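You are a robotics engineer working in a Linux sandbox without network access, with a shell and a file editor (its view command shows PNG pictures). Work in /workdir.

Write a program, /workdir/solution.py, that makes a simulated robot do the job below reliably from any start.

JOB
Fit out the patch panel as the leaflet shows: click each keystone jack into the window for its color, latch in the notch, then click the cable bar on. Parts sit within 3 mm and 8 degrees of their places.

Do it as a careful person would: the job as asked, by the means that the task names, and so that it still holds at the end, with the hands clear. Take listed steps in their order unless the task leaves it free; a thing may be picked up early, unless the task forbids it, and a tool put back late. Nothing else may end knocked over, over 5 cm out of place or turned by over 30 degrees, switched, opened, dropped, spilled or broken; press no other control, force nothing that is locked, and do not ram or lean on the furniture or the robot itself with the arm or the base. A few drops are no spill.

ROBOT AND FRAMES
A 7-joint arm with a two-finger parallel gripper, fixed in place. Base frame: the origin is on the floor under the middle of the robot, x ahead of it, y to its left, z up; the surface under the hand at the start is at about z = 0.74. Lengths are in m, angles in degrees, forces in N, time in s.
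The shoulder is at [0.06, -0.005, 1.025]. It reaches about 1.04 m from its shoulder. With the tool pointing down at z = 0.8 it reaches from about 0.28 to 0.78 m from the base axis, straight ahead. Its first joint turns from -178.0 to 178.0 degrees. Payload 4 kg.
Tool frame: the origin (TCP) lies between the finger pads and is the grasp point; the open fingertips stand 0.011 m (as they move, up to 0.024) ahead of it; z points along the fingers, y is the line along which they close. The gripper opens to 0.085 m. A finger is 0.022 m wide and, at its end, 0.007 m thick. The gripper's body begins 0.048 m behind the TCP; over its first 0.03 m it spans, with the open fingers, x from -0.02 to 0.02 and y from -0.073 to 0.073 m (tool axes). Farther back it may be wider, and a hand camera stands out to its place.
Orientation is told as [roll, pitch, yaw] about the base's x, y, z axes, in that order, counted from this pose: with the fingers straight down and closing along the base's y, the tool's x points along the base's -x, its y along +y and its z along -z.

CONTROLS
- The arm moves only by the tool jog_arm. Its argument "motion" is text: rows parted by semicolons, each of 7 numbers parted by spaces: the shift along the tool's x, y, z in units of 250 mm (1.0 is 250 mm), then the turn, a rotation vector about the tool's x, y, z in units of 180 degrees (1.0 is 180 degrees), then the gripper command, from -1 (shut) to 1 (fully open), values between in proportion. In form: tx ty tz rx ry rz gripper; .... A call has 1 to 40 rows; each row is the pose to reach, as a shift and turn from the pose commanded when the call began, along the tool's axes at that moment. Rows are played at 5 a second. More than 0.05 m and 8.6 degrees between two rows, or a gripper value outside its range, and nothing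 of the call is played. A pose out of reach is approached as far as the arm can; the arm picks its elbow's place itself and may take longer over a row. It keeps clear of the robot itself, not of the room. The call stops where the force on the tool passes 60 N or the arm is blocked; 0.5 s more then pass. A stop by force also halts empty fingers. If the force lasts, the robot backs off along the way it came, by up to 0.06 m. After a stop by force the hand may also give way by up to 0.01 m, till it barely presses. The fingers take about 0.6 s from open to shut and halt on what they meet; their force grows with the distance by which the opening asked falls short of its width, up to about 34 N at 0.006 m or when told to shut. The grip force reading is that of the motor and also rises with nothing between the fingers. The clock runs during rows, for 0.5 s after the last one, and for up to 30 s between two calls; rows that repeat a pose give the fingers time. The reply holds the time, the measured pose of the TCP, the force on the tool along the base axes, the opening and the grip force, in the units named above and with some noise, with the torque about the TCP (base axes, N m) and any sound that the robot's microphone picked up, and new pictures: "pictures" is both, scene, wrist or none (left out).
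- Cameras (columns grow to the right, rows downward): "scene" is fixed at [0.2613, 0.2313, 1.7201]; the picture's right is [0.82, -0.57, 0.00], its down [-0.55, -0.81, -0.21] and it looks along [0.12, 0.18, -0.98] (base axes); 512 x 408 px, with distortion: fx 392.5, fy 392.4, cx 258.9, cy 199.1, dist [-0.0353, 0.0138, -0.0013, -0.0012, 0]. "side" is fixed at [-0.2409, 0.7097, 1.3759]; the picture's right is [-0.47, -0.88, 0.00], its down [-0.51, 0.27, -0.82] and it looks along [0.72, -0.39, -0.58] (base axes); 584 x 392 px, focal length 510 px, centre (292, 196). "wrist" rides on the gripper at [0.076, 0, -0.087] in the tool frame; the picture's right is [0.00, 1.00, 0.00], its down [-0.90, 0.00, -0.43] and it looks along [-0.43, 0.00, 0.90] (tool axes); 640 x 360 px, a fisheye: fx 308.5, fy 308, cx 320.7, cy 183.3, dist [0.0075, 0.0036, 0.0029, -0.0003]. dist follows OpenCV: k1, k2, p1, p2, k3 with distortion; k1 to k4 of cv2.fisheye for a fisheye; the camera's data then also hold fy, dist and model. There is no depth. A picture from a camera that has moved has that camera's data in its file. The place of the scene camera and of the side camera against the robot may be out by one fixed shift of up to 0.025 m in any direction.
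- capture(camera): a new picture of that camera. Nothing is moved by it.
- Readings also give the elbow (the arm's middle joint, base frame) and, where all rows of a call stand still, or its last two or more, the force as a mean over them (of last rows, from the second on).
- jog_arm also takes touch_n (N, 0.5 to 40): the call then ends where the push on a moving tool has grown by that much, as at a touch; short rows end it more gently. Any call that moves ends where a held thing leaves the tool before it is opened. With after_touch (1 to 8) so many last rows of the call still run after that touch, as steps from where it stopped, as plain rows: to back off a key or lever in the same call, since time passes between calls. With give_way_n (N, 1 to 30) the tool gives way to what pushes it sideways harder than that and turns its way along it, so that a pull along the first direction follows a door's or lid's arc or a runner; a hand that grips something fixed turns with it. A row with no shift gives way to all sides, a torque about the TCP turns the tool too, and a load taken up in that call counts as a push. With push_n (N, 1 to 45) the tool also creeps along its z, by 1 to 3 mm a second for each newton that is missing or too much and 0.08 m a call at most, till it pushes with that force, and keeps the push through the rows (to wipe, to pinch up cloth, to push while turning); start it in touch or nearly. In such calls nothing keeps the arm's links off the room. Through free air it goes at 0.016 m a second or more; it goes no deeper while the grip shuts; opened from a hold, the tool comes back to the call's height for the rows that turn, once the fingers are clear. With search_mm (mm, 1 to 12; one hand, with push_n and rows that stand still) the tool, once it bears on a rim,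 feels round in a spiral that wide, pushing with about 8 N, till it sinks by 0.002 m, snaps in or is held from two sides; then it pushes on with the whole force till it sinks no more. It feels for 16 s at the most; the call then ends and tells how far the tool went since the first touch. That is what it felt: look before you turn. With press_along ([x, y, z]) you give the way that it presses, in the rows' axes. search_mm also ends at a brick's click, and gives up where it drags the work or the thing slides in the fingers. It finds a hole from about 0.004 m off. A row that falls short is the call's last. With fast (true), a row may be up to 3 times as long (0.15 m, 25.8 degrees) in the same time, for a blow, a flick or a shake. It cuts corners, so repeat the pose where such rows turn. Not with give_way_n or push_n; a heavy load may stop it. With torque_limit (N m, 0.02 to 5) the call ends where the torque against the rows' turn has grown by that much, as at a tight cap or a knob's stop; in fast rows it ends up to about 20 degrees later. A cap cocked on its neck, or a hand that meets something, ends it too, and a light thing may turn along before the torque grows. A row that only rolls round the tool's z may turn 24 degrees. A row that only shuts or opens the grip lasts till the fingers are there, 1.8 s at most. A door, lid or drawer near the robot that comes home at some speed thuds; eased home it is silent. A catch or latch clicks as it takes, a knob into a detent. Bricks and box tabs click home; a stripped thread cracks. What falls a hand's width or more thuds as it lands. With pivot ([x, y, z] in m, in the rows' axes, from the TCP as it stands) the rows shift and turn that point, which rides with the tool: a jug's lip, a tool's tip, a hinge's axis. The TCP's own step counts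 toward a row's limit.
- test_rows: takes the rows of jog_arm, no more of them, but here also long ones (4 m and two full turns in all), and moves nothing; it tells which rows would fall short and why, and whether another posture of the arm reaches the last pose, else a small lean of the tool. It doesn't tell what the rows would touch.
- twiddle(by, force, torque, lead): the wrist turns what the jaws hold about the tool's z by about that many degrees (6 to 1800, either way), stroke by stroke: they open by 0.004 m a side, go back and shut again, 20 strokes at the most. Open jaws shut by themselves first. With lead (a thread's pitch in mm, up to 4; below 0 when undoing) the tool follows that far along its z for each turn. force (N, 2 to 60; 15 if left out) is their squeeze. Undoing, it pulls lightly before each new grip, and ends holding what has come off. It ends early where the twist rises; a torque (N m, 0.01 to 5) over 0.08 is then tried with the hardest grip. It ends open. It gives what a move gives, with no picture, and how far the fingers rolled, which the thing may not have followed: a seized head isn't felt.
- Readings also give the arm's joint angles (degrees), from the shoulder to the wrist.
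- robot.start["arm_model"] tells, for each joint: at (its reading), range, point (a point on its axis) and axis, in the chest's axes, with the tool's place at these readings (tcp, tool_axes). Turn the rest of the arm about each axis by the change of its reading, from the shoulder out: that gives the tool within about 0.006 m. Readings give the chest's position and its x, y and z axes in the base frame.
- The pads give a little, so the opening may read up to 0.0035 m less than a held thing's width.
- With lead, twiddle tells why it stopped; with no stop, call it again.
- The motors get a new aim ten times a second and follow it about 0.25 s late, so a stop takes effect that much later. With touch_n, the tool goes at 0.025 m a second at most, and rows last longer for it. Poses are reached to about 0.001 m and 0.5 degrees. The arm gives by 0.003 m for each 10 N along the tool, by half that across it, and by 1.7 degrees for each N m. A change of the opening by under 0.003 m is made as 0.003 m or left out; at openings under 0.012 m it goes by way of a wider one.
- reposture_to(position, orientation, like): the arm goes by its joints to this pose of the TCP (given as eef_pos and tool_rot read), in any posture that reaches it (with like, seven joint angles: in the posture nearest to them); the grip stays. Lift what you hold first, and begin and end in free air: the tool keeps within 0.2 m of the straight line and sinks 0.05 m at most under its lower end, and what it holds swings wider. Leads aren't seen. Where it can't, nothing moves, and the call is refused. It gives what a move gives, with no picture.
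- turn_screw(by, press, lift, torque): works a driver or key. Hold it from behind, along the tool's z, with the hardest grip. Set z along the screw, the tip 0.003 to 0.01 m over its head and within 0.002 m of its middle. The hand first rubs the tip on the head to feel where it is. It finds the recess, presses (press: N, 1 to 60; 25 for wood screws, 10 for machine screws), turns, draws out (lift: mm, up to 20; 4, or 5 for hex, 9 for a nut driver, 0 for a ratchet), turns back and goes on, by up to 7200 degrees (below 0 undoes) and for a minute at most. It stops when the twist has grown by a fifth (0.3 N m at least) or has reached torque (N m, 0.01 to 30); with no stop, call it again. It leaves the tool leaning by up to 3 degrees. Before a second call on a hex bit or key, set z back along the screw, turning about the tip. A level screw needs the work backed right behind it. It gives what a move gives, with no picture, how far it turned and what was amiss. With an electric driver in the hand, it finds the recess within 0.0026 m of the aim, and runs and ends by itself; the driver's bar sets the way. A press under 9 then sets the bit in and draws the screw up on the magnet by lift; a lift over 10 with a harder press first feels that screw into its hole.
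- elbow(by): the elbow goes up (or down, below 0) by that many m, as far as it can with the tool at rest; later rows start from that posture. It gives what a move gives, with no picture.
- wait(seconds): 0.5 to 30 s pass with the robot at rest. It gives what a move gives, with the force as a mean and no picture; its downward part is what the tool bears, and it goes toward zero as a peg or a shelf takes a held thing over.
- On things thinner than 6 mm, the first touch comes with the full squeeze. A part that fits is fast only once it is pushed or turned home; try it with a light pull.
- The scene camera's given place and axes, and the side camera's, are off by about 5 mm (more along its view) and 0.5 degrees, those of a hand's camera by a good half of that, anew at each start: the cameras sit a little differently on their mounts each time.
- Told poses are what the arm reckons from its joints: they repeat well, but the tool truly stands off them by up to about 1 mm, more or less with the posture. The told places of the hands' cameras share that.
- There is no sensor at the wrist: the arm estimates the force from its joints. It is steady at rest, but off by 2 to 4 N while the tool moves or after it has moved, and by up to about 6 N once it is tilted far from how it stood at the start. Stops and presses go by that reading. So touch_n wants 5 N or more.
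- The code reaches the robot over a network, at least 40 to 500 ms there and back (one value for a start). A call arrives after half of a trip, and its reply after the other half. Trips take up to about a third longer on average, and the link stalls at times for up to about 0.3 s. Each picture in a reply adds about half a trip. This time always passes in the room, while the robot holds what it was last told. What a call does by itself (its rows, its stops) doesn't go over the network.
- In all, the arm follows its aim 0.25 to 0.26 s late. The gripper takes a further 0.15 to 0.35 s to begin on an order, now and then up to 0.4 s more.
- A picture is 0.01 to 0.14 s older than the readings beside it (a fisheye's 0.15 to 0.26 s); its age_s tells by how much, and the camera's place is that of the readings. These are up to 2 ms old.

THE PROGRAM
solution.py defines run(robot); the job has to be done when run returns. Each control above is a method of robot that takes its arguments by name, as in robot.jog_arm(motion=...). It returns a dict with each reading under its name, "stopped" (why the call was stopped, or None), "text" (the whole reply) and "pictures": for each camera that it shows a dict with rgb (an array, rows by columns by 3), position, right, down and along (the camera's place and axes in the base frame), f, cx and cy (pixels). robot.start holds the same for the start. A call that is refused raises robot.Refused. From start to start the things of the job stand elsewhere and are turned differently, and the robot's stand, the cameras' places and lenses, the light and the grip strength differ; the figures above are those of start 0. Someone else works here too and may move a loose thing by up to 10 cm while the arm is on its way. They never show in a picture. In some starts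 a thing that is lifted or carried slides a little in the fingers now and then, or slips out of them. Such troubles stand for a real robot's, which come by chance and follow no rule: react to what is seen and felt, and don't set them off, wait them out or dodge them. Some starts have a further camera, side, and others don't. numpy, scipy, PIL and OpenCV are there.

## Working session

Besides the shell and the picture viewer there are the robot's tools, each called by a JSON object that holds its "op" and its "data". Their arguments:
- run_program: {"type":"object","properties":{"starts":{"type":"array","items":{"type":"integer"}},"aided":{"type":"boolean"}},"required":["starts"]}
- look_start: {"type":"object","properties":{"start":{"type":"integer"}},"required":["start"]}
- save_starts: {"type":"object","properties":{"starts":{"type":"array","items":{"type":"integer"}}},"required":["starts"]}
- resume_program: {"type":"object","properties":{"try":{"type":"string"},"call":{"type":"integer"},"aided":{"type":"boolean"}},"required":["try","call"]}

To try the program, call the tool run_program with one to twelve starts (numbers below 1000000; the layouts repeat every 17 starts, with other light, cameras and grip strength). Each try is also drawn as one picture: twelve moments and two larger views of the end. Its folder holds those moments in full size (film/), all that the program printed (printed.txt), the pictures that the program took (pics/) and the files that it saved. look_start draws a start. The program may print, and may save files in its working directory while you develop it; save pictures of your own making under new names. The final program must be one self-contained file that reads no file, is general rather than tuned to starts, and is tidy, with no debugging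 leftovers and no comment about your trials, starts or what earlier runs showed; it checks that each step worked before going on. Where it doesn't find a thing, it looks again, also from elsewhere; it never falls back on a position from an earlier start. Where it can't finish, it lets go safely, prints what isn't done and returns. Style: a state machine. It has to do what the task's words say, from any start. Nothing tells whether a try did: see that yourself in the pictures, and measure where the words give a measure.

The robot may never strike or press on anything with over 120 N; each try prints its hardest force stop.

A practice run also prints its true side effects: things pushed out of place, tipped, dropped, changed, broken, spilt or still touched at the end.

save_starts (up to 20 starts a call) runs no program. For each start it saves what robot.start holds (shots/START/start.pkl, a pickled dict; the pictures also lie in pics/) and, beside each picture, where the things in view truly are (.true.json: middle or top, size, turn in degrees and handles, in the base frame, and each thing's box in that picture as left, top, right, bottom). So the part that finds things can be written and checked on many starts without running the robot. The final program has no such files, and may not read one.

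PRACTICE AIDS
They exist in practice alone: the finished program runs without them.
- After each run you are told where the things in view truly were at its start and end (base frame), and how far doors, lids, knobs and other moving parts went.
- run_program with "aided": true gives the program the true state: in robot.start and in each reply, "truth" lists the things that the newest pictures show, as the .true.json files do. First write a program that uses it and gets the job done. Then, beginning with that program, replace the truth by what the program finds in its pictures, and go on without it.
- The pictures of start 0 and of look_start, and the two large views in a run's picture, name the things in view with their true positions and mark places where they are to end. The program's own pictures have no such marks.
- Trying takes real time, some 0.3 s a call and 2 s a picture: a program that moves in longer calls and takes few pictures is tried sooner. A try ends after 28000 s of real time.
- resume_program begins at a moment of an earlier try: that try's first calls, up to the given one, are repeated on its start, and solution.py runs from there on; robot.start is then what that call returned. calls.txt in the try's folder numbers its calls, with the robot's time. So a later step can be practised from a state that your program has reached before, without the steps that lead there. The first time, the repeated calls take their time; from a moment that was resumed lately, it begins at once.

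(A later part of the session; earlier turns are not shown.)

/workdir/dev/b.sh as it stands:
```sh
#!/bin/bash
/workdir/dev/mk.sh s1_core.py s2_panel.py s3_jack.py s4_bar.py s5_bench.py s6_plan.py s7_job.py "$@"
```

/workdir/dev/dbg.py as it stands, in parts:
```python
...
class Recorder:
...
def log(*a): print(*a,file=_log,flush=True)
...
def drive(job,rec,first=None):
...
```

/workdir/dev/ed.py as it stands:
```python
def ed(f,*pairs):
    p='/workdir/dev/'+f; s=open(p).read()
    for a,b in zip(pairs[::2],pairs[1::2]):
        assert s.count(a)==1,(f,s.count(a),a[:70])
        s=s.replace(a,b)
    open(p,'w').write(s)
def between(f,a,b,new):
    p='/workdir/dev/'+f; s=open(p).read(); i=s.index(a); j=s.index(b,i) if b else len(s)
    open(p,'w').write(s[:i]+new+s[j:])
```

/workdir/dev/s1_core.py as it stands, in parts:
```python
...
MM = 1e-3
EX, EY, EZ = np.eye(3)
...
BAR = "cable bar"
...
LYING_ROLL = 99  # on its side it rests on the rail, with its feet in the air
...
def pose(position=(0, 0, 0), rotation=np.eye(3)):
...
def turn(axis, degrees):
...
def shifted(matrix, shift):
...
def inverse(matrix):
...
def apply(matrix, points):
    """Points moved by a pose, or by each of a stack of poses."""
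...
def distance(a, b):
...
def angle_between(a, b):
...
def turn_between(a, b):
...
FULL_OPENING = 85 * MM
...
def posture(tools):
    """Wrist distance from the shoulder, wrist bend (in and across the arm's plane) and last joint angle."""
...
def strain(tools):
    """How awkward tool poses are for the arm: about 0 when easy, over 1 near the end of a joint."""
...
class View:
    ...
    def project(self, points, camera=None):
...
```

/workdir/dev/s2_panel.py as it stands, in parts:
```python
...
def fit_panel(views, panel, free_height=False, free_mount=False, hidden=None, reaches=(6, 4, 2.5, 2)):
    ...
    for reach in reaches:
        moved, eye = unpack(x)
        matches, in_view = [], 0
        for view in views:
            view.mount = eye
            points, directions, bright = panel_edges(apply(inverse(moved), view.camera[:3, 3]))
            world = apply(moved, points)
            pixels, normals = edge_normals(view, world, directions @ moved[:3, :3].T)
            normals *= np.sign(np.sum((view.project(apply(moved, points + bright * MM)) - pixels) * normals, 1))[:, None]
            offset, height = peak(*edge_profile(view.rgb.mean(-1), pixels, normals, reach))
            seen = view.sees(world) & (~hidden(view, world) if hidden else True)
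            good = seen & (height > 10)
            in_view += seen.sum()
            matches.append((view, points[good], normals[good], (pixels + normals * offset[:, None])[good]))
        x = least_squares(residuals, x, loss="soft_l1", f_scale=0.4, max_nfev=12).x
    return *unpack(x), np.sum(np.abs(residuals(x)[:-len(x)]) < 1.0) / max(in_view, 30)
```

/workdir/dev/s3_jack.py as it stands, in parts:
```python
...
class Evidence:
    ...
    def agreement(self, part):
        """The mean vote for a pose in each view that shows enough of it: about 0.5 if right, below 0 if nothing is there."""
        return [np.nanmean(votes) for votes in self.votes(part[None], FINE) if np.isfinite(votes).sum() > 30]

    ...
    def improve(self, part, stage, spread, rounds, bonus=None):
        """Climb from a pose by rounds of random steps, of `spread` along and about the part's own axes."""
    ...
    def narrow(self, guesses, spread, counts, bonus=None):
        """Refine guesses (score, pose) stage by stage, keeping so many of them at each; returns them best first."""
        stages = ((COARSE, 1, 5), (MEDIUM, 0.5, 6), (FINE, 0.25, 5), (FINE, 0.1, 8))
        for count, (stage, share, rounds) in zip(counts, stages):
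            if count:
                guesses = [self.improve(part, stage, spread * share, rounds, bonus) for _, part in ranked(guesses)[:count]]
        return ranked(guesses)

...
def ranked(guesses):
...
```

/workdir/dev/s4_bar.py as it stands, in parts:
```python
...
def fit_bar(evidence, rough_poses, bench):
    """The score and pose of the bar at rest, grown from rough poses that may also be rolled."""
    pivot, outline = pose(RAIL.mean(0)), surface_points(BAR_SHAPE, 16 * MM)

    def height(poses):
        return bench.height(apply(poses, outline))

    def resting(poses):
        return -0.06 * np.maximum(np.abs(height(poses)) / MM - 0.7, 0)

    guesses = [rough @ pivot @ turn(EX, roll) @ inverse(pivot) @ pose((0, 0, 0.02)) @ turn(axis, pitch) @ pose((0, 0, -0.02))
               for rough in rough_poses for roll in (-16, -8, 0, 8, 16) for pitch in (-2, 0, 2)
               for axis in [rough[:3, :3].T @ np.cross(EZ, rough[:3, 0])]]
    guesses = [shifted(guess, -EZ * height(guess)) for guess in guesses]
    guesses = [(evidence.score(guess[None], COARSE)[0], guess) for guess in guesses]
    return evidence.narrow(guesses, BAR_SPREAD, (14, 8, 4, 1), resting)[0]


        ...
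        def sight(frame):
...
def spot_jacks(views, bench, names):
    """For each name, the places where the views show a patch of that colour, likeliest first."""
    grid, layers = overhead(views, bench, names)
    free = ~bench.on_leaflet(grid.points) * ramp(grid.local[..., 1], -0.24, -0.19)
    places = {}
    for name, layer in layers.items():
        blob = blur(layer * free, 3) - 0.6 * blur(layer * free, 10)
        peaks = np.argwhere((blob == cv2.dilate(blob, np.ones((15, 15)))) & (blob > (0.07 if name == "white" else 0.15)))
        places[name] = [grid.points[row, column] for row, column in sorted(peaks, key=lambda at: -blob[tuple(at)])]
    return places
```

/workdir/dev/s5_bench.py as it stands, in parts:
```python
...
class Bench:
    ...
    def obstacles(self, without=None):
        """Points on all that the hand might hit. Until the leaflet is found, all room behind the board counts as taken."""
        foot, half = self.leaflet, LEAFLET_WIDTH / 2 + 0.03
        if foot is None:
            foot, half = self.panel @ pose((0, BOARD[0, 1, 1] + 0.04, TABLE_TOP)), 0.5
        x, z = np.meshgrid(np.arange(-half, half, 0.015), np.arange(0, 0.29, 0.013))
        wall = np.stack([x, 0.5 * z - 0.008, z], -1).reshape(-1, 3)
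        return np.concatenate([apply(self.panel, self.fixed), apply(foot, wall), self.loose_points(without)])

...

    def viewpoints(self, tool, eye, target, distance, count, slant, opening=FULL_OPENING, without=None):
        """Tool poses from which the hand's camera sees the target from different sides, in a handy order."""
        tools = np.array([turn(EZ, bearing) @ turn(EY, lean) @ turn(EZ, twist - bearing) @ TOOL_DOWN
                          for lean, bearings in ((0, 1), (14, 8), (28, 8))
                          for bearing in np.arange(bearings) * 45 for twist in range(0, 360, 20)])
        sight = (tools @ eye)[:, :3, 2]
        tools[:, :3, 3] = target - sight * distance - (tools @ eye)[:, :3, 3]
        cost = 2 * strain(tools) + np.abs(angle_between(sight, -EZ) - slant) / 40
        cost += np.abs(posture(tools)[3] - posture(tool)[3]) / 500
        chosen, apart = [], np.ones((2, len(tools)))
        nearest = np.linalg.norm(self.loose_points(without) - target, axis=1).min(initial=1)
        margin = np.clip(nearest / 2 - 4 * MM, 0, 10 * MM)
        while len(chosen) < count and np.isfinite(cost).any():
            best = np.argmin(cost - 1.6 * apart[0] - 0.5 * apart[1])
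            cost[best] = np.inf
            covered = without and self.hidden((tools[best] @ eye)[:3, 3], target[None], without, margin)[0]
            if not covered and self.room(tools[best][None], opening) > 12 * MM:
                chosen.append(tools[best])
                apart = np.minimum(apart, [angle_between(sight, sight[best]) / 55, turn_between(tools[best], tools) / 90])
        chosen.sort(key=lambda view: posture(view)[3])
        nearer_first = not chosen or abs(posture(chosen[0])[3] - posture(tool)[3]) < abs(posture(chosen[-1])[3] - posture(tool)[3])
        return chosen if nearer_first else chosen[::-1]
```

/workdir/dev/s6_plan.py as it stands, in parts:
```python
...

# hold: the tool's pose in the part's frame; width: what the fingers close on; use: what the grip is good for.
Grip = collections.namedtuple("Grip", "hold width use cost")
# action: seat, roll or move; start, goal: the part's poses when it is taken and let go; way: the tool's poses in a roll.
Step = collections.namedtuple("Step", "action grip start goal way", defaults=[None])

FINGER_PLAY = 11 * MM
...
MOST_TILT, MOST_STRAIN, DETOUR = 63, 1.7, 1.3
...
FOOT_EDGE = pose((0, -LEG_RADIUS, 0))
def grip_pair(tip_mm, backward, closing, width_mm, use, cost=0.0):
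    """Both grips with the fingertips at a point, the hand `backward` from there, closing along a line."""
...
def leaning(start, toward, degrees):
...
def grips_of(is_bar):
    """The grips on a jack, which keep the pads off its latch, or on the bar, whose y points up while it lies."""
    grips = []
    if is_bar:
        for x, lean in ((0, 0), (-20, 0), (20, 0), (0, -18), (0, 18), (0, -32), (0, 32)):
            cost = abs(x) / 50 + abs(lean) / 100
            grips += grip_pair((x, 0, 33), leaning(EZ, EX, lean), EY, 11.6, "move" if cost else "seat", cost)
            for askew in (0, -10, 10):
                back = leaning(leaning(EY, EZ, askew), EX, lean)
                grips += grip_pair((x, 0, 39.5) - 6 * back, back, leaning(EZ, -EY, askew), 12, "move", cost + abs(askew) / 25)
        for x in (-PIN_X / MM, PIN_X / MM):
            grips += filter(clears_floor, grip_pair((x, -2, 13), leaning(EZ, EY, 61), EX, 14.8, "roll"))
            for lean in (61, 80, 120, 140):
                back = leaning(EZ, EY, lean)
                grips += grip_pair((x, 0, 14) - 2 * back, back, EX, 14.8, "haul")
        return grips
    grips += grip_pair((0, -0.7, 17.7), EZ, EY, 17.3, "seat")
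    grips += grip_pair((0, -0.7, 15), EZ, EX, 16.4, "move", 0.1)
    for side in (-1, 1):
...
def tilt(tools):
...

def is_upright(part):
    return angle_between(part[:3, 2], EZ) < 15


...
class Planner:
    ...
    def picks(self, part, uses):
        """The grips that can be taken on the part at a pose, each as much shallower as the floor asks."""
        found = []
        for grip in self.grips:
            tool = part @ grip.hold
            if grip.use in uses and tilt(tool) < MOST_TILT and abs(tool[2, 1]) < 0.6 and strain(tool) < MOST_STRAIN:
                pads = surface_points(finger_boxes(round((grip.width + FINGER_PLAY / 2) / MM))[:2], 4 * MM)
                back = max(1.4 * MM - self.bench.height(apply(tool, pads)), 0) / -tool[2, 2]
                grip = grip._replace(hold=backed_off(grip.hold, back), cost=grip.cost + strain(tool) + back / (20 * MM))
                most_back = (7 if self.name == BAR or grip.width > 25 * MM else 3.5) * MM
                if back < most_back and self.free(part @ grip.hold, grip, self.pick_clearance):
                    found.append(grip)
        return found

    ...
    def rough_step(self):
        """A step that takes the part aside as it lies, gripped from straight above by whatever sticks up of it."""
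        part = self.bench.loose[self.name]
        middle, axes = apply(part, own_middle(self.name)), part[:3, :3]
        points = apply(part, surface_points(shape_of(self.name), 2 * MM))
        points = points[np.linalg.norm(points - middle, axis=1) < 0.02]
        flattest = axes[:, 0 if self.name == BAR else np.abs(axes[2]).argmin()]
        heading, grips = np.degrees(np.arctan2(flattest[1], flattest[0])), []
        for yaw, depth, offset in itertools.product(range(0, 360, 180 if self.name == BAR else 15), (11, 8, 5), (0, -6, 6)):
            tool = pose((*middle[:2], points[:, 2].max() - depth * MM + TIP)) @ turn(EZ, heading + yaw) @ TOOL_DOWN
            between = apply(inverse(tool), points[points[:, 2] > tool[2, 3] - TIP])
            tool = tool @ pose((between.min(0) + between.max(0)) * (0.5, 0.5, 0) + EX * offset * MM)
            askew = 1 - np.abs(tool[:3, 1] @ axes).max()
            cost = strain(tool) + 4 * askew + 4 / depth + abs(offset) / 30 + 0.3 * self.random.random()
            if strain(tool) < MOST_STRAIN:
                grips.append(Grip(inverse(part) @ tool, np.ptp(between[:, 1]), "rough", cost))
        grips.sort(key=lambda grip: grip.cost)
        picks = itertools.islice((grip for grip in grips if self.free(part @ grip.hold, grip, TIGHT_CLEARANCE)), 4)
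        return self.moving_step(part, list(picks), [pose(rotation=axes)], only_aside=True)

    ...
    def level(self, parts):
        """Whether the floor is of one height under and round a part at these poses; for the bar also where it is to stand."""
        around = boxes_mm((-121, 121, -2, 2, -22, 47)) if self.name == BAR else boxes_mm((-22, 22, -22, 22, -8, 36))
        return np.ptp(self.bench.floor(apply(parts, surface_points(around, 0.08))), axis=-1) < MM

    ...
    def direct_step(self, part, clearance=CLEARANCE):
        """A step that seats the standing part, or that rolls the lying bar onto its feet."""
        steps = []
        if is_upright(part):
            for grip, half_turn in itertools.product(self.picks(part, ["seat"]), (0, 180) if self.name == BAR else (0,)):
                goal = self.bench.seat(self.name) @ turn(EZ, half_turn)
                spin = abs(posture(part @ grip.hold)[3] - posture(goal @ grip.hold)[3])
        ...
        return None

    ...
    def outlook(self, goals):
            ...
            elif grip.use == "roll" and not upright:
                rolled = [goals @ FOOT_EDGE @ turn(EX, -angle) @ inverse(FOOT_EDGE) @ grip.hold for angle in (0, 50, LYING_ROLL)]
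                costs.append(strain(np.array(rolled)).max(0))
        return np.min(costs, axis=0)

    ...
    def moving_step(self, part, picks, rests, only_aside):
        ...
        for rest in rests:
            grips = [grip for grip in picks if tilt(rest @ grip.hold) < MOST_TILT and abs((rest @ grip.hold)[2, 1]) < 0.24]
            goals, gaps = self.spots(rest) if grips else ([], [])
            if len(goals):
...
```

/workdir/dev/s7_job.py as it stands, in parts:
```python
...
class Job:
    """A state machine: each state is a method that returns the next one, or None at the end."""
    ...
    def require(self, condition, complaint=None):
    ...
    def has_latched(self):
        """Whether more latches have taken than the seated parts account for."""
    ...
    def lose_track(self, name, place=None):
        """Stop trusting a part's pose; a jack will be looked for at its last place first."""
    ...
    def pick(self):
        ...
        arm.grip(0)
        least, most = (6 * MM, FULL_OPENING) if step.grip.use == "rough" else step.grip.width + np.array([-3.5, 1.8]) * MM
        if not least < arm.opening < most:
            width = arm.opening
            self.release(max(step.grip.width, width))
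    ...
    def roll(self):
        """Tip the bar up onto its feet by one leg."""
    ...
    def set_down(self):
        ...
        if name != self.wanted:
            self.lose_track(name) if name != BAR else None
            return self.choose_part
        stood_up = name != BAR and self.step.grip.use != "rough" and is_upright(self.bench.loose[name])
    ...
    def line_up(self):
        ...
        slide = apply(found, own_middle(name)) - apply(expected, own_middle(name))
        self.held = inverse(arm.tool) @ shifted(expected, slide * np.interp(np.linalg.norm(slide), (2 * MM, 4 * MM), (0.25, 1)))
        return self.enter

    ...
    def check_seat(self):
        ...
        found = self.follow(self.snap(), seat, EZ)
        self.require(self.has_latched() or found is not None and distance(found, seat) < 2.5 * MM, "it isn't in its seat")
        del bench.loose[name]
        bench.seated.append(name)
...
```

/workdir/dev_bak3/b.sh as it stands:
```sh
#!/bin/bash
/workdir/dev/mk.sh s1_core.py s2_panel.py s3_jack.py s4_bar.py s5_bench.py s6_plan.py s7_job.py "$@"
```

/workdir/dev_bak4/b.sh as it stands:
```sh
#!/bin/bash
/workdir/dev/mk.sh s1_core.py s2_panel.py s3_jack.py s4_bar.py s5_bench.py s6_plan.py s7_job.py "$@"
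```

```bash
cd /workdir/dev && python - <<'E'
from ed import *
ed('s2_panel.py','''            normals *= np.sign(np.sum((view.project(apply(moved, points + bright * MM)) - pixels) * normals, 1))[:, None]
''','''            to_bright = view.project(apply(moved, points + bright * MM)) - pixels
            normals *= np.sign(np.sum(to_bright * normals, 1))[:, None]
''')
ed('s3_jack.py','The mean vote for a pose in each view that shows enough of it: about 0.5 if right, below 0 if nothing is there.','The mean vote for a pose in each view that shows enough of it: about 0.5 if right, below 0 if wrong.',
'''                guesses = [self.improve(part, stage, spread * share, rounds, bonus) for _, part in ranked(guesses)[:count]]
''','''                kept = ranked(guesses)[:count]
                guesses = [self.improve(part, stage, spread * share, rounds, bonus) for _, part in kept]
''')
between('s4_bar.py','    guesses = [rough @ pivot','    guesses = [shifted(guess','''    def varied(rough, roll, pitch):
        across, centre = rough[:3, :3].T @ np.cross(EZ, rough[:3, 0]), pose((0, 0, 0.02))
        return rough @ pivot @ turn(EX, roll) @ inverse(pivot) @ centre @ turn(across, pitch) @ inverse(centre)

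    guesses = itertools.starmap(varied, itertools.product(rough_poses, (-16, -8, 0, 8, 16), (-2, 0, 2)))
''')
ed('s4_bar.py','''        peaks = np.argwhere((blob == cv2.dilate(blob, np.ones((15, 15)))) & (blob > (0.07 if name == "white" else 0.15)))
''','''        strong = blob > (0.07 if name == "white" else 0.15)
        peaks = np.argwhere(strong & (blob == cv2.dilate(blob, np.ones((15, 15)))))
''')
ed('s5_bench.py','Until the leaflet is found, all room behind the board counts as taken.','Until the leaflet is found, the room behind the board is barred.',
'''                apart = np.minimum(apart, [angle_between(sight, sight[best]) / 55, turn_between(tools[best], tools) / 90])
''','''                new = [angle_between(sight, sight[best]) / 55, turn_between(tools[best], tools) / 90]
                apart = np.minimum(apart, new)
''',
'''        nearer_first = not chosen or abs(posture(chosen[0])[3] - posture(tool)[3]) < abs(posture(chosen[-1])[3] - posture(tool)[3])
        return chosen if nearer_first else chosen[::-1]
''','''        spins = [abs(posture(view)[3] - posture(tool)[3]) for view in chosen]
        return chosen if not chosen or spins[0] < spins[-1] else chosen[::-1]
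''',
'def viewpoints(self, tool, eye, target, distance, count','def viewpoints(self, tool, eye, target, reach, count','target - sight * distance - ','target - sight * reach - ')
ed('s6_plan.py','''# hold: the tool's pose in the part's frame; width: what the fingers close on; use: what the grip is good for.
''','''# hold: the tool's pose in the part's frame; width: what the fingers close on;
# use: what the grip is good for (seat, stand, move, roll, haul or rough).
''','''# action: seat, roll or move; start, goal: the part's poses when it is taken and let go; way: the tool's poses in a roll.
''','''# action: seat, roll or move; start, goal: the part's poses when it is taken and let go;
# way: the tool's poses in a roll.
''',
'''                back = leaning(leaning(EY, EZ, askew), EX, lean)
                grips += grip_pair((x, 0, 39.5) - 6 * back, back, leaning(EZ, -EY, askew), 12, "move", cost + abs(askew) / 25)
''','''                back, closing = leaning(leaning(EY, EZ, askew), EX, lean), leaning(EZ, -EY, askew)
                grips += grip_pair((x, 0, 39.5) - 6 * back, back, closing, 12, "move", cost + abs(askew) / 25)
''',
'''        for yaw, depth, offset in itertools.product(range(0, 360, 180 if self.name == BAR else 15), (11, 8, 5), (0, -6, 6)):
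''','''        yaws = range(0, 360, 180 if self.name == BAR else 15)
        for yaw, depth, offset in itertools.product(yaws, (11, 8, 5), (0, -6, 6)):
''',
'Whether the floor is of one height under and round a part at these poses; for the bar also where it is to stand.','Whether the floor is of one height round a part at these poses; for the bar also where it is to stand.',
'''            for grip, half_turn in itertools.product(self.picks(part, ["seat"]), (0, 180) if self.name == BAR else (0,)):
''','''            half_turns = (0, 180) if self.name == BAR else (0,)
            for grip, half_turn in itertools.product(self.picks(part, ["seat"]), half_turns):
''',
'''                rolled = [goals @ FOOT_EDGE @ turn(EX, -angle) @ inverse(FOOT_EDGE) @ grip.hold for angle in (0, 50, LYING_ROLL)]
                costs.append(strain(np.array(rolled)).max(0))
''','''                rolls = [FOOT_EDGE @ turn(EX, -angle) @ inverse(FOOT_EDGE) for angle in (0, 50, LYING_ROLL)]
                costs.append(np.max([strain(goals @ roll @ grip.hold) for roll in rolls], axis=0))
''',
'''            grips = [grip for grip in picks if tilt(rest @ grip.hold) < MOST_TILT and abs((rest @ grip.hold)[2, 1]) < 0.24]
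''','''            grips = [grip for grip in picks if is_handy(rest @ grip.hold, most_skew=0.24)]
''',
'''if grip.use in uses and tilt(tool) < MOST_TILT and abs(tool[2, 1]) < 0.6 and strain(tool) < MOST_STRAIN:''','''if grip.use in uses and is_handy(tool, most_skew=0.6) and strain(tool) < MOST_STRAIN:''',
'''def is_upright(part):''','''def is_handy(tool, most_skew):
    """Whether the hand points down well enough, and closes along a line that rises by less than that sine."""
    return tilt(tool) < MOST_TILT and abs(tool[2, 1]) < most_skew


def is_upright(part):''')
ed('s7_job.py','''        least, most = (6 * MM, FULL_OPENING) if step.grip.use == "rough" else step.grip.width + np.array([-3.5, 1.8]) * MM
        if not least < arm.opening < most:
''','''        fits = arm.opening > 6 * MM if step.grip.use == "rough" else -3.5 < (arm.opening - step.grip.width) / MM < 1.8
        if not fits:
''',
'''        self.held = inverse(arm.tool) @ shifted(expected, slide * np.interp(np.linalg.norm(slide), (2 * MM, 4 * MM), (0.25, 1)))
''','''        trust = np.interp(np.linalg.norm(slide), (2 * MM, 4 * MM), (0.25, 1))  # a small slide may be the picture's error
        self.held = inverse(arm.tool) @ shifted(expected, slide * trust)
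''',
'''        self.require(self.has_latched() or found is not None and distance(found, seat) < 2.5 * MM, "it isn't in its seat")
''','''        seen_there = found is not None and distance(found, seat) < 2.5 * MM
        self.require(self.has_latched() or seen_there, "it isn't in its seat")
''',
'''            self.lose_track(name) if name != BAR else None
''','''            if name != BAR:
                self.lose_track(name)
''')
E
awk 'length>120{print FILENAME":"FNR": "length": "$0}' s[1-7]*.py; OMP_NUM_THREADS=1 python /tmp/t5.py | head -3 | cut -c1-200;  OMP_NUM_THREADS=1 python /tmp/mc.py 60; ./b.sh dbg.py
```

```text
s7_job.py:385: 121:         trust = np.interp(np.linalg.norm(slide), (2 * MM, 4 * MM), (0.25, 1))  # a small slide may be the picture's error
032_start40 survey 1119 0.30 [ 0.7436 -1.5889 -0.1951] 180 180 [0.15 0.21 0.31 0.24 0.1 ]  6s
032_start40 locate_bar 1132 0.49 [ 0.615  -0.4509  1.4882] 178 180 [0.27 0.21 0.23 0.34] ('move', 0.0148, np.float64(40.00000000000001), np.float64(40.999999999999986), np.float64(-0.15643446504023079
032_start40 survey 1141 0.38 [ 0.4871 -0.8718 -0.3375] 180 180 [0.2  0.17 0.31 0.31 0.33 0.06]  6s
[('mo st se', 34), ('st se', 7), ('se', 6), ('mot st se', 4), ('ro st se', 4), ('mo se', 3), ('ro mo st se', 2)] 4Traceback (most recent call last):
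  File "/tmp/t5.py", line 13, in <module>
    print(run,t,c,'%.2f'%s,(apply(B,(0,0,.022))-tr['centre'])*1e3,round(angle_between(B[:3,2],EZ)),tr['tilt'],np.round(e.agreement(B),2),o,'%.0fs'%(time.time()-t0),flush=True)
    ~~~~~^^^^^^^^^^^^^^^^^^^^^^^^^^^^^^^^^^^^^^^^^^^^^^^^^^^^^^^^^^^^^^^^^^^^^^^^^^^^^^^^^^^^^^^^^^^^^^^^^^^^^^^^^^^^^^^^^^^^^^^^^^^^^^^^^^^^^^^^^^^^^^^^^^^^^^^^^^^^^^^^^^^^^^
BrokenPipeError: [Errno 32] Broken pipe
Exception ignored on flushing sys.stdout:
BrokenPipeError: [Errno 32] Broken pipe
```

```bash
cd /workdir/dev && python - <<'E'
from ed import *
ed('s7_job.py',"# a small slide may be the picture's error","# a small slide may be only noise")
E
./b.sh dbg.py
```

```text
(no output)
```

{"op": "run_program", "data": {"starts": [53,57,37,41,42,43,44,45]}}

```text
start 53: the program ran to its end; ended at 914 s after 459 calls; force stops 0; side effects: none; picture: runs/034_start53/film.png
truly, at the start (base frame, m): blue keystone middle [0.571, 0.294, 0.756], turned -1.0 degrees; orange keystone middle [0.361, 0.426, 0.756], turned 17.0 degrees; green keystone middle [0.648, 0.262, 0.756], turned 146.0 degrees; white keystone middle [0.506, 0.566, 0.753], turned 45.0 degrees; red keystone middle [0.346, 0.626, 0.756], turned 36.0 degrees; yellow keystone middle [0.608, 0.354, 0.756], turned 18.0 degrees; purple keystone middle [0.264, 0.414, 0.751], turned -139.0 degrees; pink keystone middle [0.722, 0.305, 0.756], turned 119.0 degrees; cable bar middle [0.521, 0.493, 0.77], turned -45.0 degrees; patch panel middle [0.467, 0.438, 0.759], turned -45.0 degrees; panel kit board middle [0.456, 0.428, 0.748], turned -45.0 degrees
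truly, at the end (base frame, m): blue keystone middle [0.409, 0.499, 0.766], turned -44.0 degrees; orange keystone middle [0.426, 0.482, 0.766], turned -44.0 degrees; green keystone middle [0.443, 0.465, 0.766], turned -45.0 degrees; white keystone middle [0.46, 0.448, 0.766], turned -45.0 degrees; red keystone middle [0.477, 0.431, 0.766], turned -45.0 degrees; yellow keystone middle [0.494, 0.414, 0.766], turned -45.0 degrees; purple keystone middle [0.511, 0.397, 0.766], turned -45.0 degrees; pink keystone middle [0.528, 0.38, 0.766], turned -45.0 degrees; cable bar middle [0.467, 0.439, 0.781], turned -45.0 degrees; patch panel middle [0.467, 0.439, 0.759], turned -45.0 degrees; panel kit board middle [0.456, 0.428, 0.748], turned -45.0 degrees; panel leaflet middle [0.685, 0.641, 0.873], turned -53.0 degrees
pink: stopped in row 4: the held thing left the tool; the commanded pose is now the measured one
All eight jacks and the cable bar are clicked in.
calls 459 clock 914.3 cpu 92

start 57: the program ran to its end; ended at 1045 s after 451 calls; force stops 0; side effects: none; picture: runs/034_start57/film.png
truly, at the start (base frame, m): blue keystone middle [0.327, 0.58, 0.756], turned -18.0 degrees; orange keystone middle [0.194, 0.432, 0.754], turned -135.0 degrees; green keystone middle [0.397, 0.257, 0.756], turned -60.0 degrees; white keystone middle [0.107, 0.533, 0.756], turned -104.0 degrees; red keystone middle [0.16, 0.545, 0.756], turned 2.0 degrees; yellow keystone middle [0.355, 0.553, 0.756], turned 53.0 degrees; purple keystone middle [0.183, 0.758, 0.756], turned 162.0 degrees; pink keystone middle [0.431, 0.354, 0.756], turned -41.0 degrees; cable bar middle [0.457, 0.531, 0.755], turned 128.0 degrees
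truly, at the end (base frame, m): blue keystone middle [0.232, 0.605, 0.766], turned -45.0 degrees; orange keystone middle [0.249, 0.588, 0.766], turned -45.0 degrees; green keystone middle [0.266, 0.571, 0.766], turned -45.0 degrees; white keystone middle [0.283, 0.554, 0.766], turned -45.0 degrees; red keystone middle [0.3, 0.537, 0.766], turned -45.0 degrees; yellow keystone middle [0.316, 0.52, 0.766], turned -45.0 degrees; purple keystone middle [0.333, 0.502, 0.766], turned -46.0 degrees; pink keystone middle [0.35, 0.485, 0.766], turned -45.0 degrees; cable bar middle [0.29, 0.544, 0.781], turned 135.0 degrees; patch panel middle [0.29, 0.544, 0.759], turned -45.0 degrees; panel kit board middle [0.279, 0.534, 0.748], turned -45.0 degrees; panel leaflet middle [0.543, 0.719, 0.873], turned -35.0 degrees
All eight jacks and the cable bar are clicked in.
calls 451 clock 1044.9 cpu 91

start 37: the program ran to its end; ended at 1036 s after 456 calls; force stops 0; side effects: none; picture: runs/034_start37/film.png
truly, at the start (base frame, m): blue keystone middle [0.487, 0.356, 0.756], turned 41.0 degrees; orange keystone middle [0.22, 0.649, 0.752], turned 55.0 degrees; green keystone middle [0.481, 0.264, 0.756], turned 75.0 degrees; white keystone middle [0.096, 0.688, 0.756], turned 125.0 degrees; red keystone middle [0.143, 0.675, 0.756], turned -7.0 degrees; yellow keystone middle [0.426, 0.393, 0.756], turned 63.0 degrees; purple keystone middle [0.053, 0.43, 0.753], turned -135.0 degrees; pink keystone middle [0.206, 0.274, 0.753], turned -116.0 degrees; cable bar middle [0.309, 0.493, 0.77], turned -45.0 degrees; patch panel middle [0.255, 0.438, 0.759], turned -45.0 degrees; panel kit board middle [0.244, 0.428, 0.748], turned -45.0 degrees
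truly, at the end (base frame, m): blue keystone middle [0.197, 0.499, 0.766], turned -45.0 degrees; orange keystone middle [0.214, 0.482, 0.766], turned -45.0 degrees; green keystone middle [0.231, 0.465, 0.766], turned -45.0 degrees; white keystone middle [0.248, 0.448, 0.766], turned -45.0 degrees; red keystone middle [0.265, 0.431, 0.766], turned -45.0 degrees; yellow keystone middle [0.282, 0.414, 0.766], turned -45.0 degrees; purple keystone middle [0.299, 0.397, 0.766], turned -45.0 degrees; pink keystone middle [0.316, 0.38, 0.766], turned -45.0 degrees; cable bar middle [0.255, 0.439, 0.781], turned -45.0 degrees; patch panel middle [0.255, 0.439, 0.759], turned -45.0 degrees; panel kit board middle [0.244, 0.428, 0.748], turned -45.0 degrees; panel leaflet middle [0.578, 0.655, 0.873], turned -59.0 degrees
All eight jacks and the cable bar are clicked in.
calls 456 clock 1035.6 cpu 107

start 41: the program ran to its end; ended at 740 s after 353 calls; force stops 0; side effects: none; picture: runs/034_start41/film.png
truly, at the start (base frame, m): blue keystone middle [0.687, 0.123, 0.748], turned 80.0 degrees; orange keystone middle [0.469, 0.321, 0.756], turned -82.0 degrees; green keystone middle [0.493, -0.064, 0.756], turned 54.0 degrees; white keystone middle [0.474, 0.237, 0.756], turned -9.0 degrees; red keystone middle [0.45, 0.4, 0.756], turned 165.0 degrees; yellow keystone middle [0.424, 0.007, 0.756], turned -96.0 degrees; purple keystone middle [0.42, 0.36, 0.756], turned -39.0 degrees; pink keystone middle [0.475, -0.108, 0.756], turned -94.0 degrees; cable bar middle [0.617, 0.18, 0.77], turned -90.0 degrees; patch panel middle [0.54, 0.18, 0.759], turned -90.0 degrees; panel kit board middle [0.525, 0.18, 0.748], turned -90.0 degrees
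truly, at the end (base frame, m): blue keystone middle [0.542, 0.264, 0.766], turned -90.0 degrees; orange keystone middle [0.542, 0.24, 0.766], turned -90.0 degrees; green keystone middle [0.542, 0.216, 0.766], turned -90.0 degrees; white keystone middle [0.542, 0.192, 0.766], turned -90.0 degrees; red keystone middle [0.542, 0.168, 0.766], turned -90.0 degrees; yellow keystone middle [0.542, 0.144, 0.766], turned -90.0 degrees; purple keystone middle [0.542, 0.12, 0.766], turned -90.0 degrees; pink keystone middle [0.542, 0.096, 0.766], turned -90.0 degrees; cable bar middle [0.541, 0.18, 0.781], turned -90.0 degrees; patch panel middle [0.541, 0.18, 0.759], turned -90.0 degrees; panel kit board middle [0.525, 0.18, 0.748], turned -90.0 degrees; panel leaflet middle [0.84, 0.167, 0.873], turned -95.0 degrees
All eight jacks and the cable bar are clicked in.
calls 353 clock 739.6 cpu 80

start 42: the program ran to its end; ended at 1383 s after 587 calls; force stops 0; side effects: none; picture: runs/034_start42/film.png
truly, at the start (base frame, m): blue keystone middle [0.436, 0.401, 0.756], turned -149.0 degrees; orange keystone middle [0.102, 0.594, 0.756], turned -61.0 degrees; green keystone middle [0.404, 0.272, 0.756], turned 120.0 degrees; white keystone middle [0.143, 0.504, 0.756], turned -108.0 degrees; red keystone middle [0.131, 0.671, 0.756], turned -20.0 degrees; yellow keystone middle [0.471, 0.433, 0.756], turned -96.0 degrees; purple keystone middle [0.16, 0.582, 0.756], turned -37.0 degrees; pink keystone middle [0.458, 0.278, 0.754], turned -45.0 degrees; cable bar middle [0.368, 0.604, 0.755], turned -25.0 degrees; patch panel middle [0.29, 0.544, 0.759], turned -45.0 degrees; panel kit board middle [0.279, 0.534, 0.748], turned -45.0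 degrees
truly, at the end (base frame, m): blue keystone middle [0.232, 0.605, 0.766], turned -45.0 degrees; orange keystone middle [0.249, 0.588, 0.766], turned -45.0 degrees; green keystone middle [0.266, 0.572, 0.766], turned -45.0 degrees; white keystone middle [0.283, 0.555, 0.766], turned -45.0 degrees; red keystone middle [0.3, 0.538, 0.766], turned -46.0 degrees; yellow keystone middle [0.317, 0.521, 0.766], turned -45.0 degrees; purple keystone middle [0.334, 0.504, 0.766], turned -45.0 degrees; pink keystone middle [0.351, 0.487, 0.766], turned -45.0 degrees; cable bar middle [0.29, 0.545, 0.781], turned 135.0 degrees; patch panel middle [0.29, 0.545, 0.759], turned -45.0 degrees; panel kit board middle [0.279, 0.534, 0.748], turned -45.0 degrees; panel leaflet middle [0.573, 0.664, 0.873], turned -48.0 degrees
orange: stopped in row 5: the held thing left the tool; the commanded pose is now the measured one
green: stopped in row 22: the held thing left the tool; the commanded pose is now the measured one
All eight jacks and the cable bar are clicked in.
calls 587 clock 1383.3 cpu 139

start 43: the program ran to its end; ended at 1153 s after 526 calls; force stops 0; side effects: none; picture: runs/034_start43/film.png
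truly, at the start (base frame, m): blue keystone middle [0.288, 0.211, 0.756], turned 165.0 degrees; orange keystone middle [0.131, 0.367, 0.756], turned -86.0 degrees; green keystone middle [0.368, 0.11, 0.751], turned -117.0 degrees; white keystone middle [0.078, 0.611, 0.756], turned 11.0 degrees; red keystone middle [0.073, 0.694, 0.753], turned 138.0 degrees; yellow keystone middle [0.334, 0.467, 0.756], turned 146.0 degrees; purple keystone middle [0.19, 0.582, 0.756], turned 66.0 degrees; pink keystone middle [0.323, 0.179, 0.756], turned -77.0 degrees; cable bar middle [0.366, 0.5, 0.755], turned 140.0 degrees; patch panel middle [0.255, 0.438, 0.759], turned -45.0 degrees; panel kit board middle [0.244, 0.428, 0.748], turned -45.0 degrees
truly, at the end (base frame, m): blue keystone middle [0.197, 0.499, 0.766], turned -45.0 degrees; orange keystone middle [0.214, 0.482, 0.766], turned -45.0 degrees; green keystone middle [0.231, 0.465, 0.766], turned -45.0 degrees; white keystone middle [0.248, 0.448, 0.766], turned -45.0 degrees; red keystone middle [0.265, 0.431, 0.766], turned -45.0 degrees; yellow keystone middle [0.282, 0.414, 0.766], turned -45.0 degrees; purple keystone middle [0.299, 0.397, 0.766], turned -45.0 degrees; pink keystone middle [0.316, 0.38, 0.766], turned -45.0 degrees; cable bar middle [0.255, 0.439, 0.781], turned -45.0 degrees; patch panel middle [0.255, 0.439, 0.759], turned -45.0 degrees; panel kit board middle [0.244, 0.428, 0.748], turned -45.0 degrees; panel leaflet middle [0.481, 0.742, 0.873], turned -54.0 degrees
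blue: stopped in row 7: the held thing left the tool; the commanded pose is now the measured one
cable bar: stopped in row 14: the held thing left the tool; the commanded pose is now the measured one
All eight jacks and the cable bar are clicked in.
calls 526 clock 1152.4 cpu 130

start 44: the program ran to its end; ended at 1508 s after 670 calls; force stops 0; side effects: none; picture: runs/034_start44/film.png
truly, at the start (base frame, m): blue keystone middle [0.298, 0.353, 0.756], turned -78.0 degrees; orange keystone middle [0.208, 0.722, 0.756], turned -6.0 degrees; green keystone middle [0.411, 0.247, 0.756], turned -51.0 degrees; white keystone middle [0.19, 0.686, 0.756], turned -67.0 degrees; red keystone middle [0.217, 0.788, 0.753], turned 41.0 degrees; yellow keystone middle [0.344, 0.328, 0.756], turned -47.0 degrees; purple keystone middle [0.337, 0.665, 0.754], turned 45.0 degrees; pink keystone middle [0.343, 0.278, 0.753], turned -135.0 degrees; cable bar middle [0.438, 0.544, 0.754], turned -18.0 degrees
truly, at the end (base frame, m): blue keystone middle [0.232, 0.605, 0.766], turned -45.0 degrees; orange keystone middle [0.249, 0.588, 0.766], turned -45.0 degrees; green keystone middle [0.266, 0.571, 0.766], turned -45.0 degrees; white keystone middle [0.283, 0.555, 0.766], turned -45.0 degrees; red keystone middle [0.3, 0.538, 0.766], turned -45.0 degrees; yellow keystone middle [0.317, 0.521, 0.766], turned -45.0 degrees; purple keystone middle [0.334, 0.504, 0.766], turned -45.0 degrees; pink keystone middle [0.351, 0.487, 0.766], turned -45.0 degrees; cable bar middle [0.29, 0.545, 0.781], turned 135.0 degrees; patch panel middle [0.29, 0.545, 0.759], turned -45.0 degrees; panel kit board middle [0.279, 0.534, 0.748], turned -45.0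 degrees; panel leaflet middle [0.611, 0.758, 0.873], turned -36.0 degrees
white: stopped in row 7: the held thing left the tool; the commanded pose is now the measured one
purple: stopped in row 19: the held thing left the tool; the commanded pose is now the measured one
pink: stopped in row 8: the held thing left the tool; the commanded pose is now the measured one
All eight jacks and the cable bar are clicked in.
calls 670 clock 1508.1 cpu 165

start 45: the program ran to its end; ended at 915 s after 437 calls; force stops 0; side effects: none; picture: runs/034_start45/film.png
truly, at the start (base frame, m): blue keystone middle [0.556, 0.3, 0.756], turned -80.0 degrees; orange keystone middle [0.365, 0.601, 0.756], turned -134.0 degrees; green keystone middle [0.599, 0.315, 0.756], turned 55.0 degrees; white keystone middle [0.432, 0.514, 0.756], turned 136.0 degrees; red keystone middle [0.166, 0.512, 0.756], turned -139.0 degrees; yellow keystone middle [0.561, 0.374, 0.756], turned 40.0 degrees; purple keystone middle [0.335, 0.267, 0.751], turned -97.0 degrees; pink keystone middle [0.483, 0.178, 0.756], turned -46.0 degrees; cable bar middle [0.544, 0.478, 0.754], turned 126.0 degrees
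truly, at the end (base frame, m): blue keystone middle [0.338, 0.499, 0.766], turned -45.0 degrees; orange keystone middle [0.355, 0.482, 0.766], turned -45.0 degrees; green keystone middle [0.372, 0.465, 0.766], turned -45.0 degrees; white keystone middle [0.389, 0.448, 0.766], turned -45.0 degrees; red keystone middle [0.406, 0.431, 0.766], turned -45.0 degrees; yellow keystone middle [0.423, 0.414, 0.766], turned -45.0 degrees; purple keystone middle [0.44, 0.397, 0.766], turned -45.0 degrees; pink keystone middle [0.457, 0.38, 0.766], turned -45.0 degrees; cable bar middle [0.397, 0.439, 0.781], turned 135.0 degrees; patch panel middle [0.397, 0.439, 0.759], turned -45.0 degrees; panel kit board middle [0.386, 0.428, 0.748], turned -45.0 degrees; panel leaflet middle [0.75, 0.607, 0.873], turned -57.0 degrees
All eight jacks and the cable bar are clicked in.
calls 437 clock 914.7 cpu 87
```

```bash
cd /workdir && python dev/seq.py 034_start53 034_start57 034_start37 034_start41 034_start42 034_start43 034_start44 034_start45 | cut -c1-230 | grep -v "^  [a-z]*@[0-9]*: L \(mo[0-9/]* L \)\?mo[0-9/]* se17/0/0 E \(s \)\?\*[0-9]* \(inspect \)\?$"
```

```text
034_start53 
  None@0: find_panel 
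  pink@336: L mo28/30/30 L mo17/45/45 se17/0/0 [!carry: stopped in row 4: the held thing left the too] recover L mo17/45/45 se17/0/0 E *35 inspect 
  cable bar@431: L se12/0/0 E *25 finish
034_start57 
  None@0: find_panel 
  blue@18: L mo28/0/0 L mo17/45/45 se17/0/0 E s 
  orange@72: L mo28/30/15 L mo17/46/45 se17/0/0 E s 
  cable bar@380: L mo12/1/1 L ro15/38/61 roll L se12/0/0 E s *25 finish
034_start37 
  None@0: find_panel 
  cable bar@427: L se12/0/0 E *25 finish
034_start41 
  None@0: find_panel 
  cable bar@325: L se12/0/0 E *25 finish
034_start42 
  None@0: find_panel 
  blue@18: L L survey L mo28/15/15 L mo17/44/45 se17/0/0 E s *25 
  orange@94: L mo28/0/0 L mo17/46/45 se17/0/0 [!carry: stopped in row 5: the held thing left the too] recover L se17/0/0 E s *25 
  green@168: L mo17/44/45 [!carry: stopped in row 22: the held thing left the to] recover L mo28/0/0 L mo17/45/45 se17/0/0 E *15 
  cable bar@518: L mo12/9/9 L ro15/38/61 roll L se12/0/0 E *25 finish
034_start43 
  None@0: find_panel 
  blue@18: L mo17/44/45 [!carry: stopped in row 7: the held thing left the too] recover L L survey L mo21/0/0 L mo16/45/31 L mo16/44/61 se17/0/0 E s *15 
  cable bar@404: L mo12/9/9 L ro15/38/61 roll L se12/0/0 [!carry: stopped in row 14: the held thing left the to] recover L survey L mo12/18/18 L se12/0/0 E *15 finish
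034_start44 
  None@0: find_panel 
  orange@56: L mo28/30/30 L mo17/45/45 se17/0/0 E s 
  white@150: L mo28/30/30 [!carry: stopped in row 7: the held thing left the too] recover L mo28/14/15 L mo16/45/45 se17/0/0 E *25 
  red@222: L make_room 
  cable bar@229: L mo12/9/9 
  red@250: L make_room 
  cable bar@257: L mo12/9/9 
  purple@373: L mo17/20/38 L mo17/46/45 [!carry: stopped in row 19: the held thing left the to] recover L L survey L mo28/15/15 L mo16/46/45 se17/0/0 E s *15 
  pink@485: L mo17/42/45 se17/0/0 [!carry: stopped in row 8: the held thing left the too] recover L L survey L mo16/45/45 L mo16/44/45 se17/0/0 E s *35 inspect 
  cable bar@601: L mo12/9/9 L ro15/38/61 roll L se12/0/0 E *25 finish
034_start45 
  None@0: find_panel 
  cable bar@367: L mo12/1/1 L ro15/38/61 roll L se12/0/0 E *35 finish
```

View /workdir/runs/034_start44/film.png

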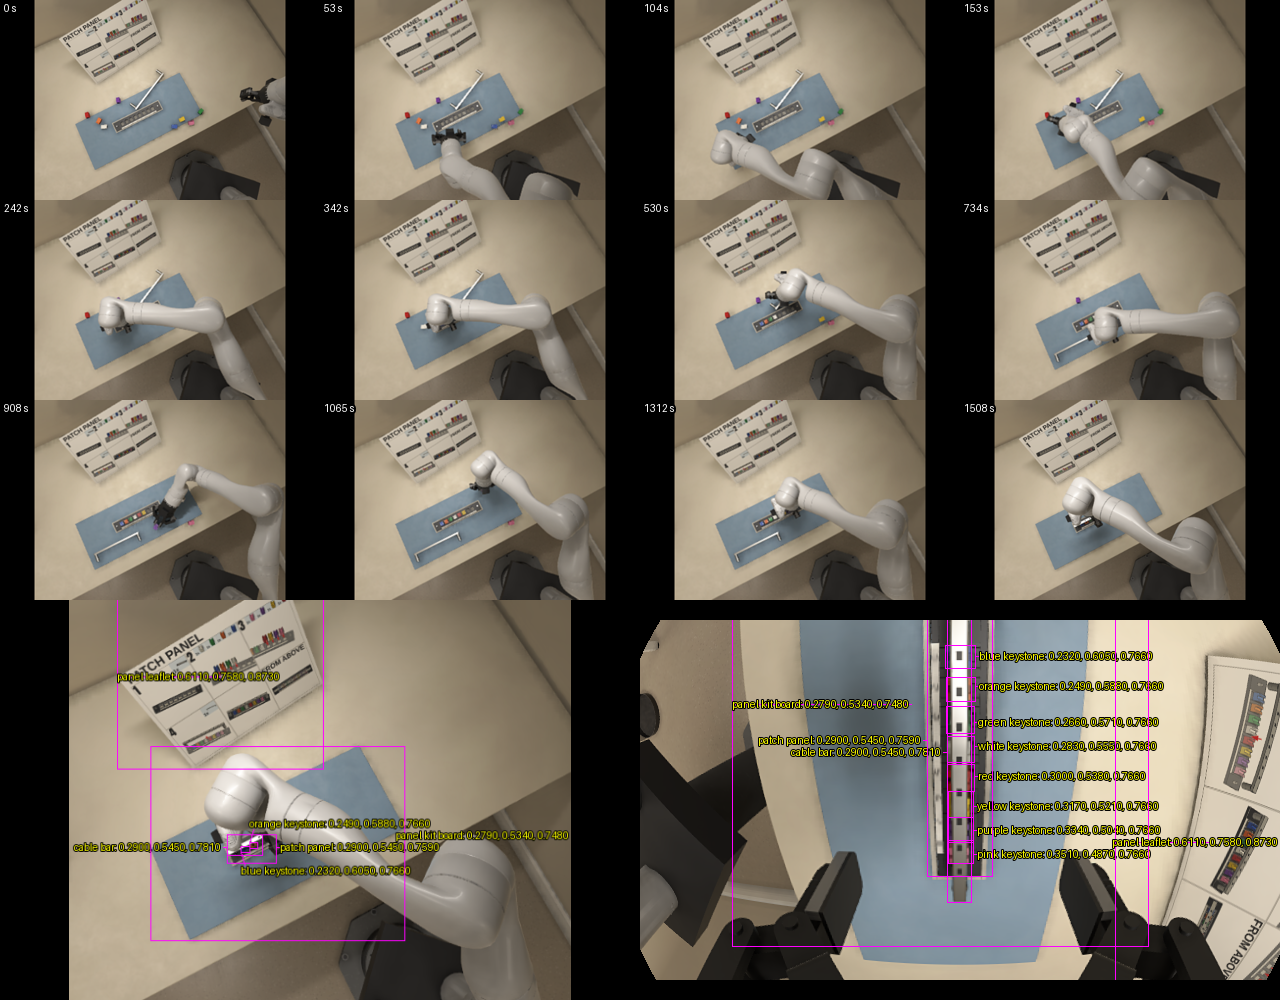

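```bash
cd /workdir/dev && grep -A3 -E "^make_room|^plan (red|cable bar)" ../runs/034_start44/log.txt | cut -c1-150 | head -30; cat > x_find.py <<'E'

_fb=find_board; _n=[0]
def find_board(view):
    r=_fb(view); 
    if not view.fisheye: return None
    log('board',r if r is None else r[:3,3]); return r
def run(robot):
    rec=Recorder(robot); job=Job(rec); rec.job=job
    def stop(): print('panel',job.bench.panel[:3,3],'attempts',job.visits['find',None],len(job.bench.glimpsed),BAR in job.bench.loose); return job.finish
    Job.choose_part=lambda s: stop()
    drive(job,rec)
E
./b.sh dbg.py x_find.py
```

```text
plan red  call 229 clock 511 cpu 61
make_room red  call 229 clock 511 cpu 61
locate cable bar  call 229 clock 511 cpu 61
locate_bar cable bar  call 229 clock 511 cpu 61
      confirms cable bar [0.31 0.29 0.35 0.21]
plan cable bar  call 238 clock 535 cpu 63
      step move move w 12 tilt 9/9 strain 0.0/0.0 [ 96.08 123.97   1.11] -> [  30.   -114.53    1.78]
approach cable bar  call 239 clock 535 cpu 63
      follow cable bar [-0.06 -0.02  0.27] mm [-0.   -0.08  0.  ] deg
--
plan red  call 257 clock 581 cpu 68
make_room red  call 257 clock 581 cpu 68
locate cable bar  call 257 clock 581 cpu 68
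locate_bar cable bar  call 257 clock 581 cpu 68
      confirms cable bar [0.21 0.29 0.31 0.18]
plan cable bar  call 266 clock 604 cpu 74
      step move move w 12 tilt 9/9 strain 0.0/0.1 [  32.11 -113.09    1.91] -> [-150.   -114.53    1.78]
approach cable bar  call 267 clock 604 cpu 75
      follow cable bar [-1.72  0.08  0.53] mm [ 0.   -0.34  0.  ] deg
--
plan red  call 285 clock 646 cpu 79
      step move move w 28 tilt 45/45 strain 1.4/0.1 [-226.73  107.27   -2.72] -> [-285.52   36.56   -2.8 ]
approach red  call 286 clock 646 cpu 80
      follow red [ 0.07 -0.6   0.22] mm [-0.2  -0.02  0.06] deg
--
plan red  call 305 clock 692 cpu 84
      step move stand w 17 tilt 44/45 strain 0.1/0.0 [-284.29   38.61   -2.9 ] -> [ 30.   -91.56 -11.  ]
approach red  call 306 clock 692 cpu 85
      follow red [-0.06  1.02 -0.46] mm [-0.32 -0.06  0.05] deg
--
```

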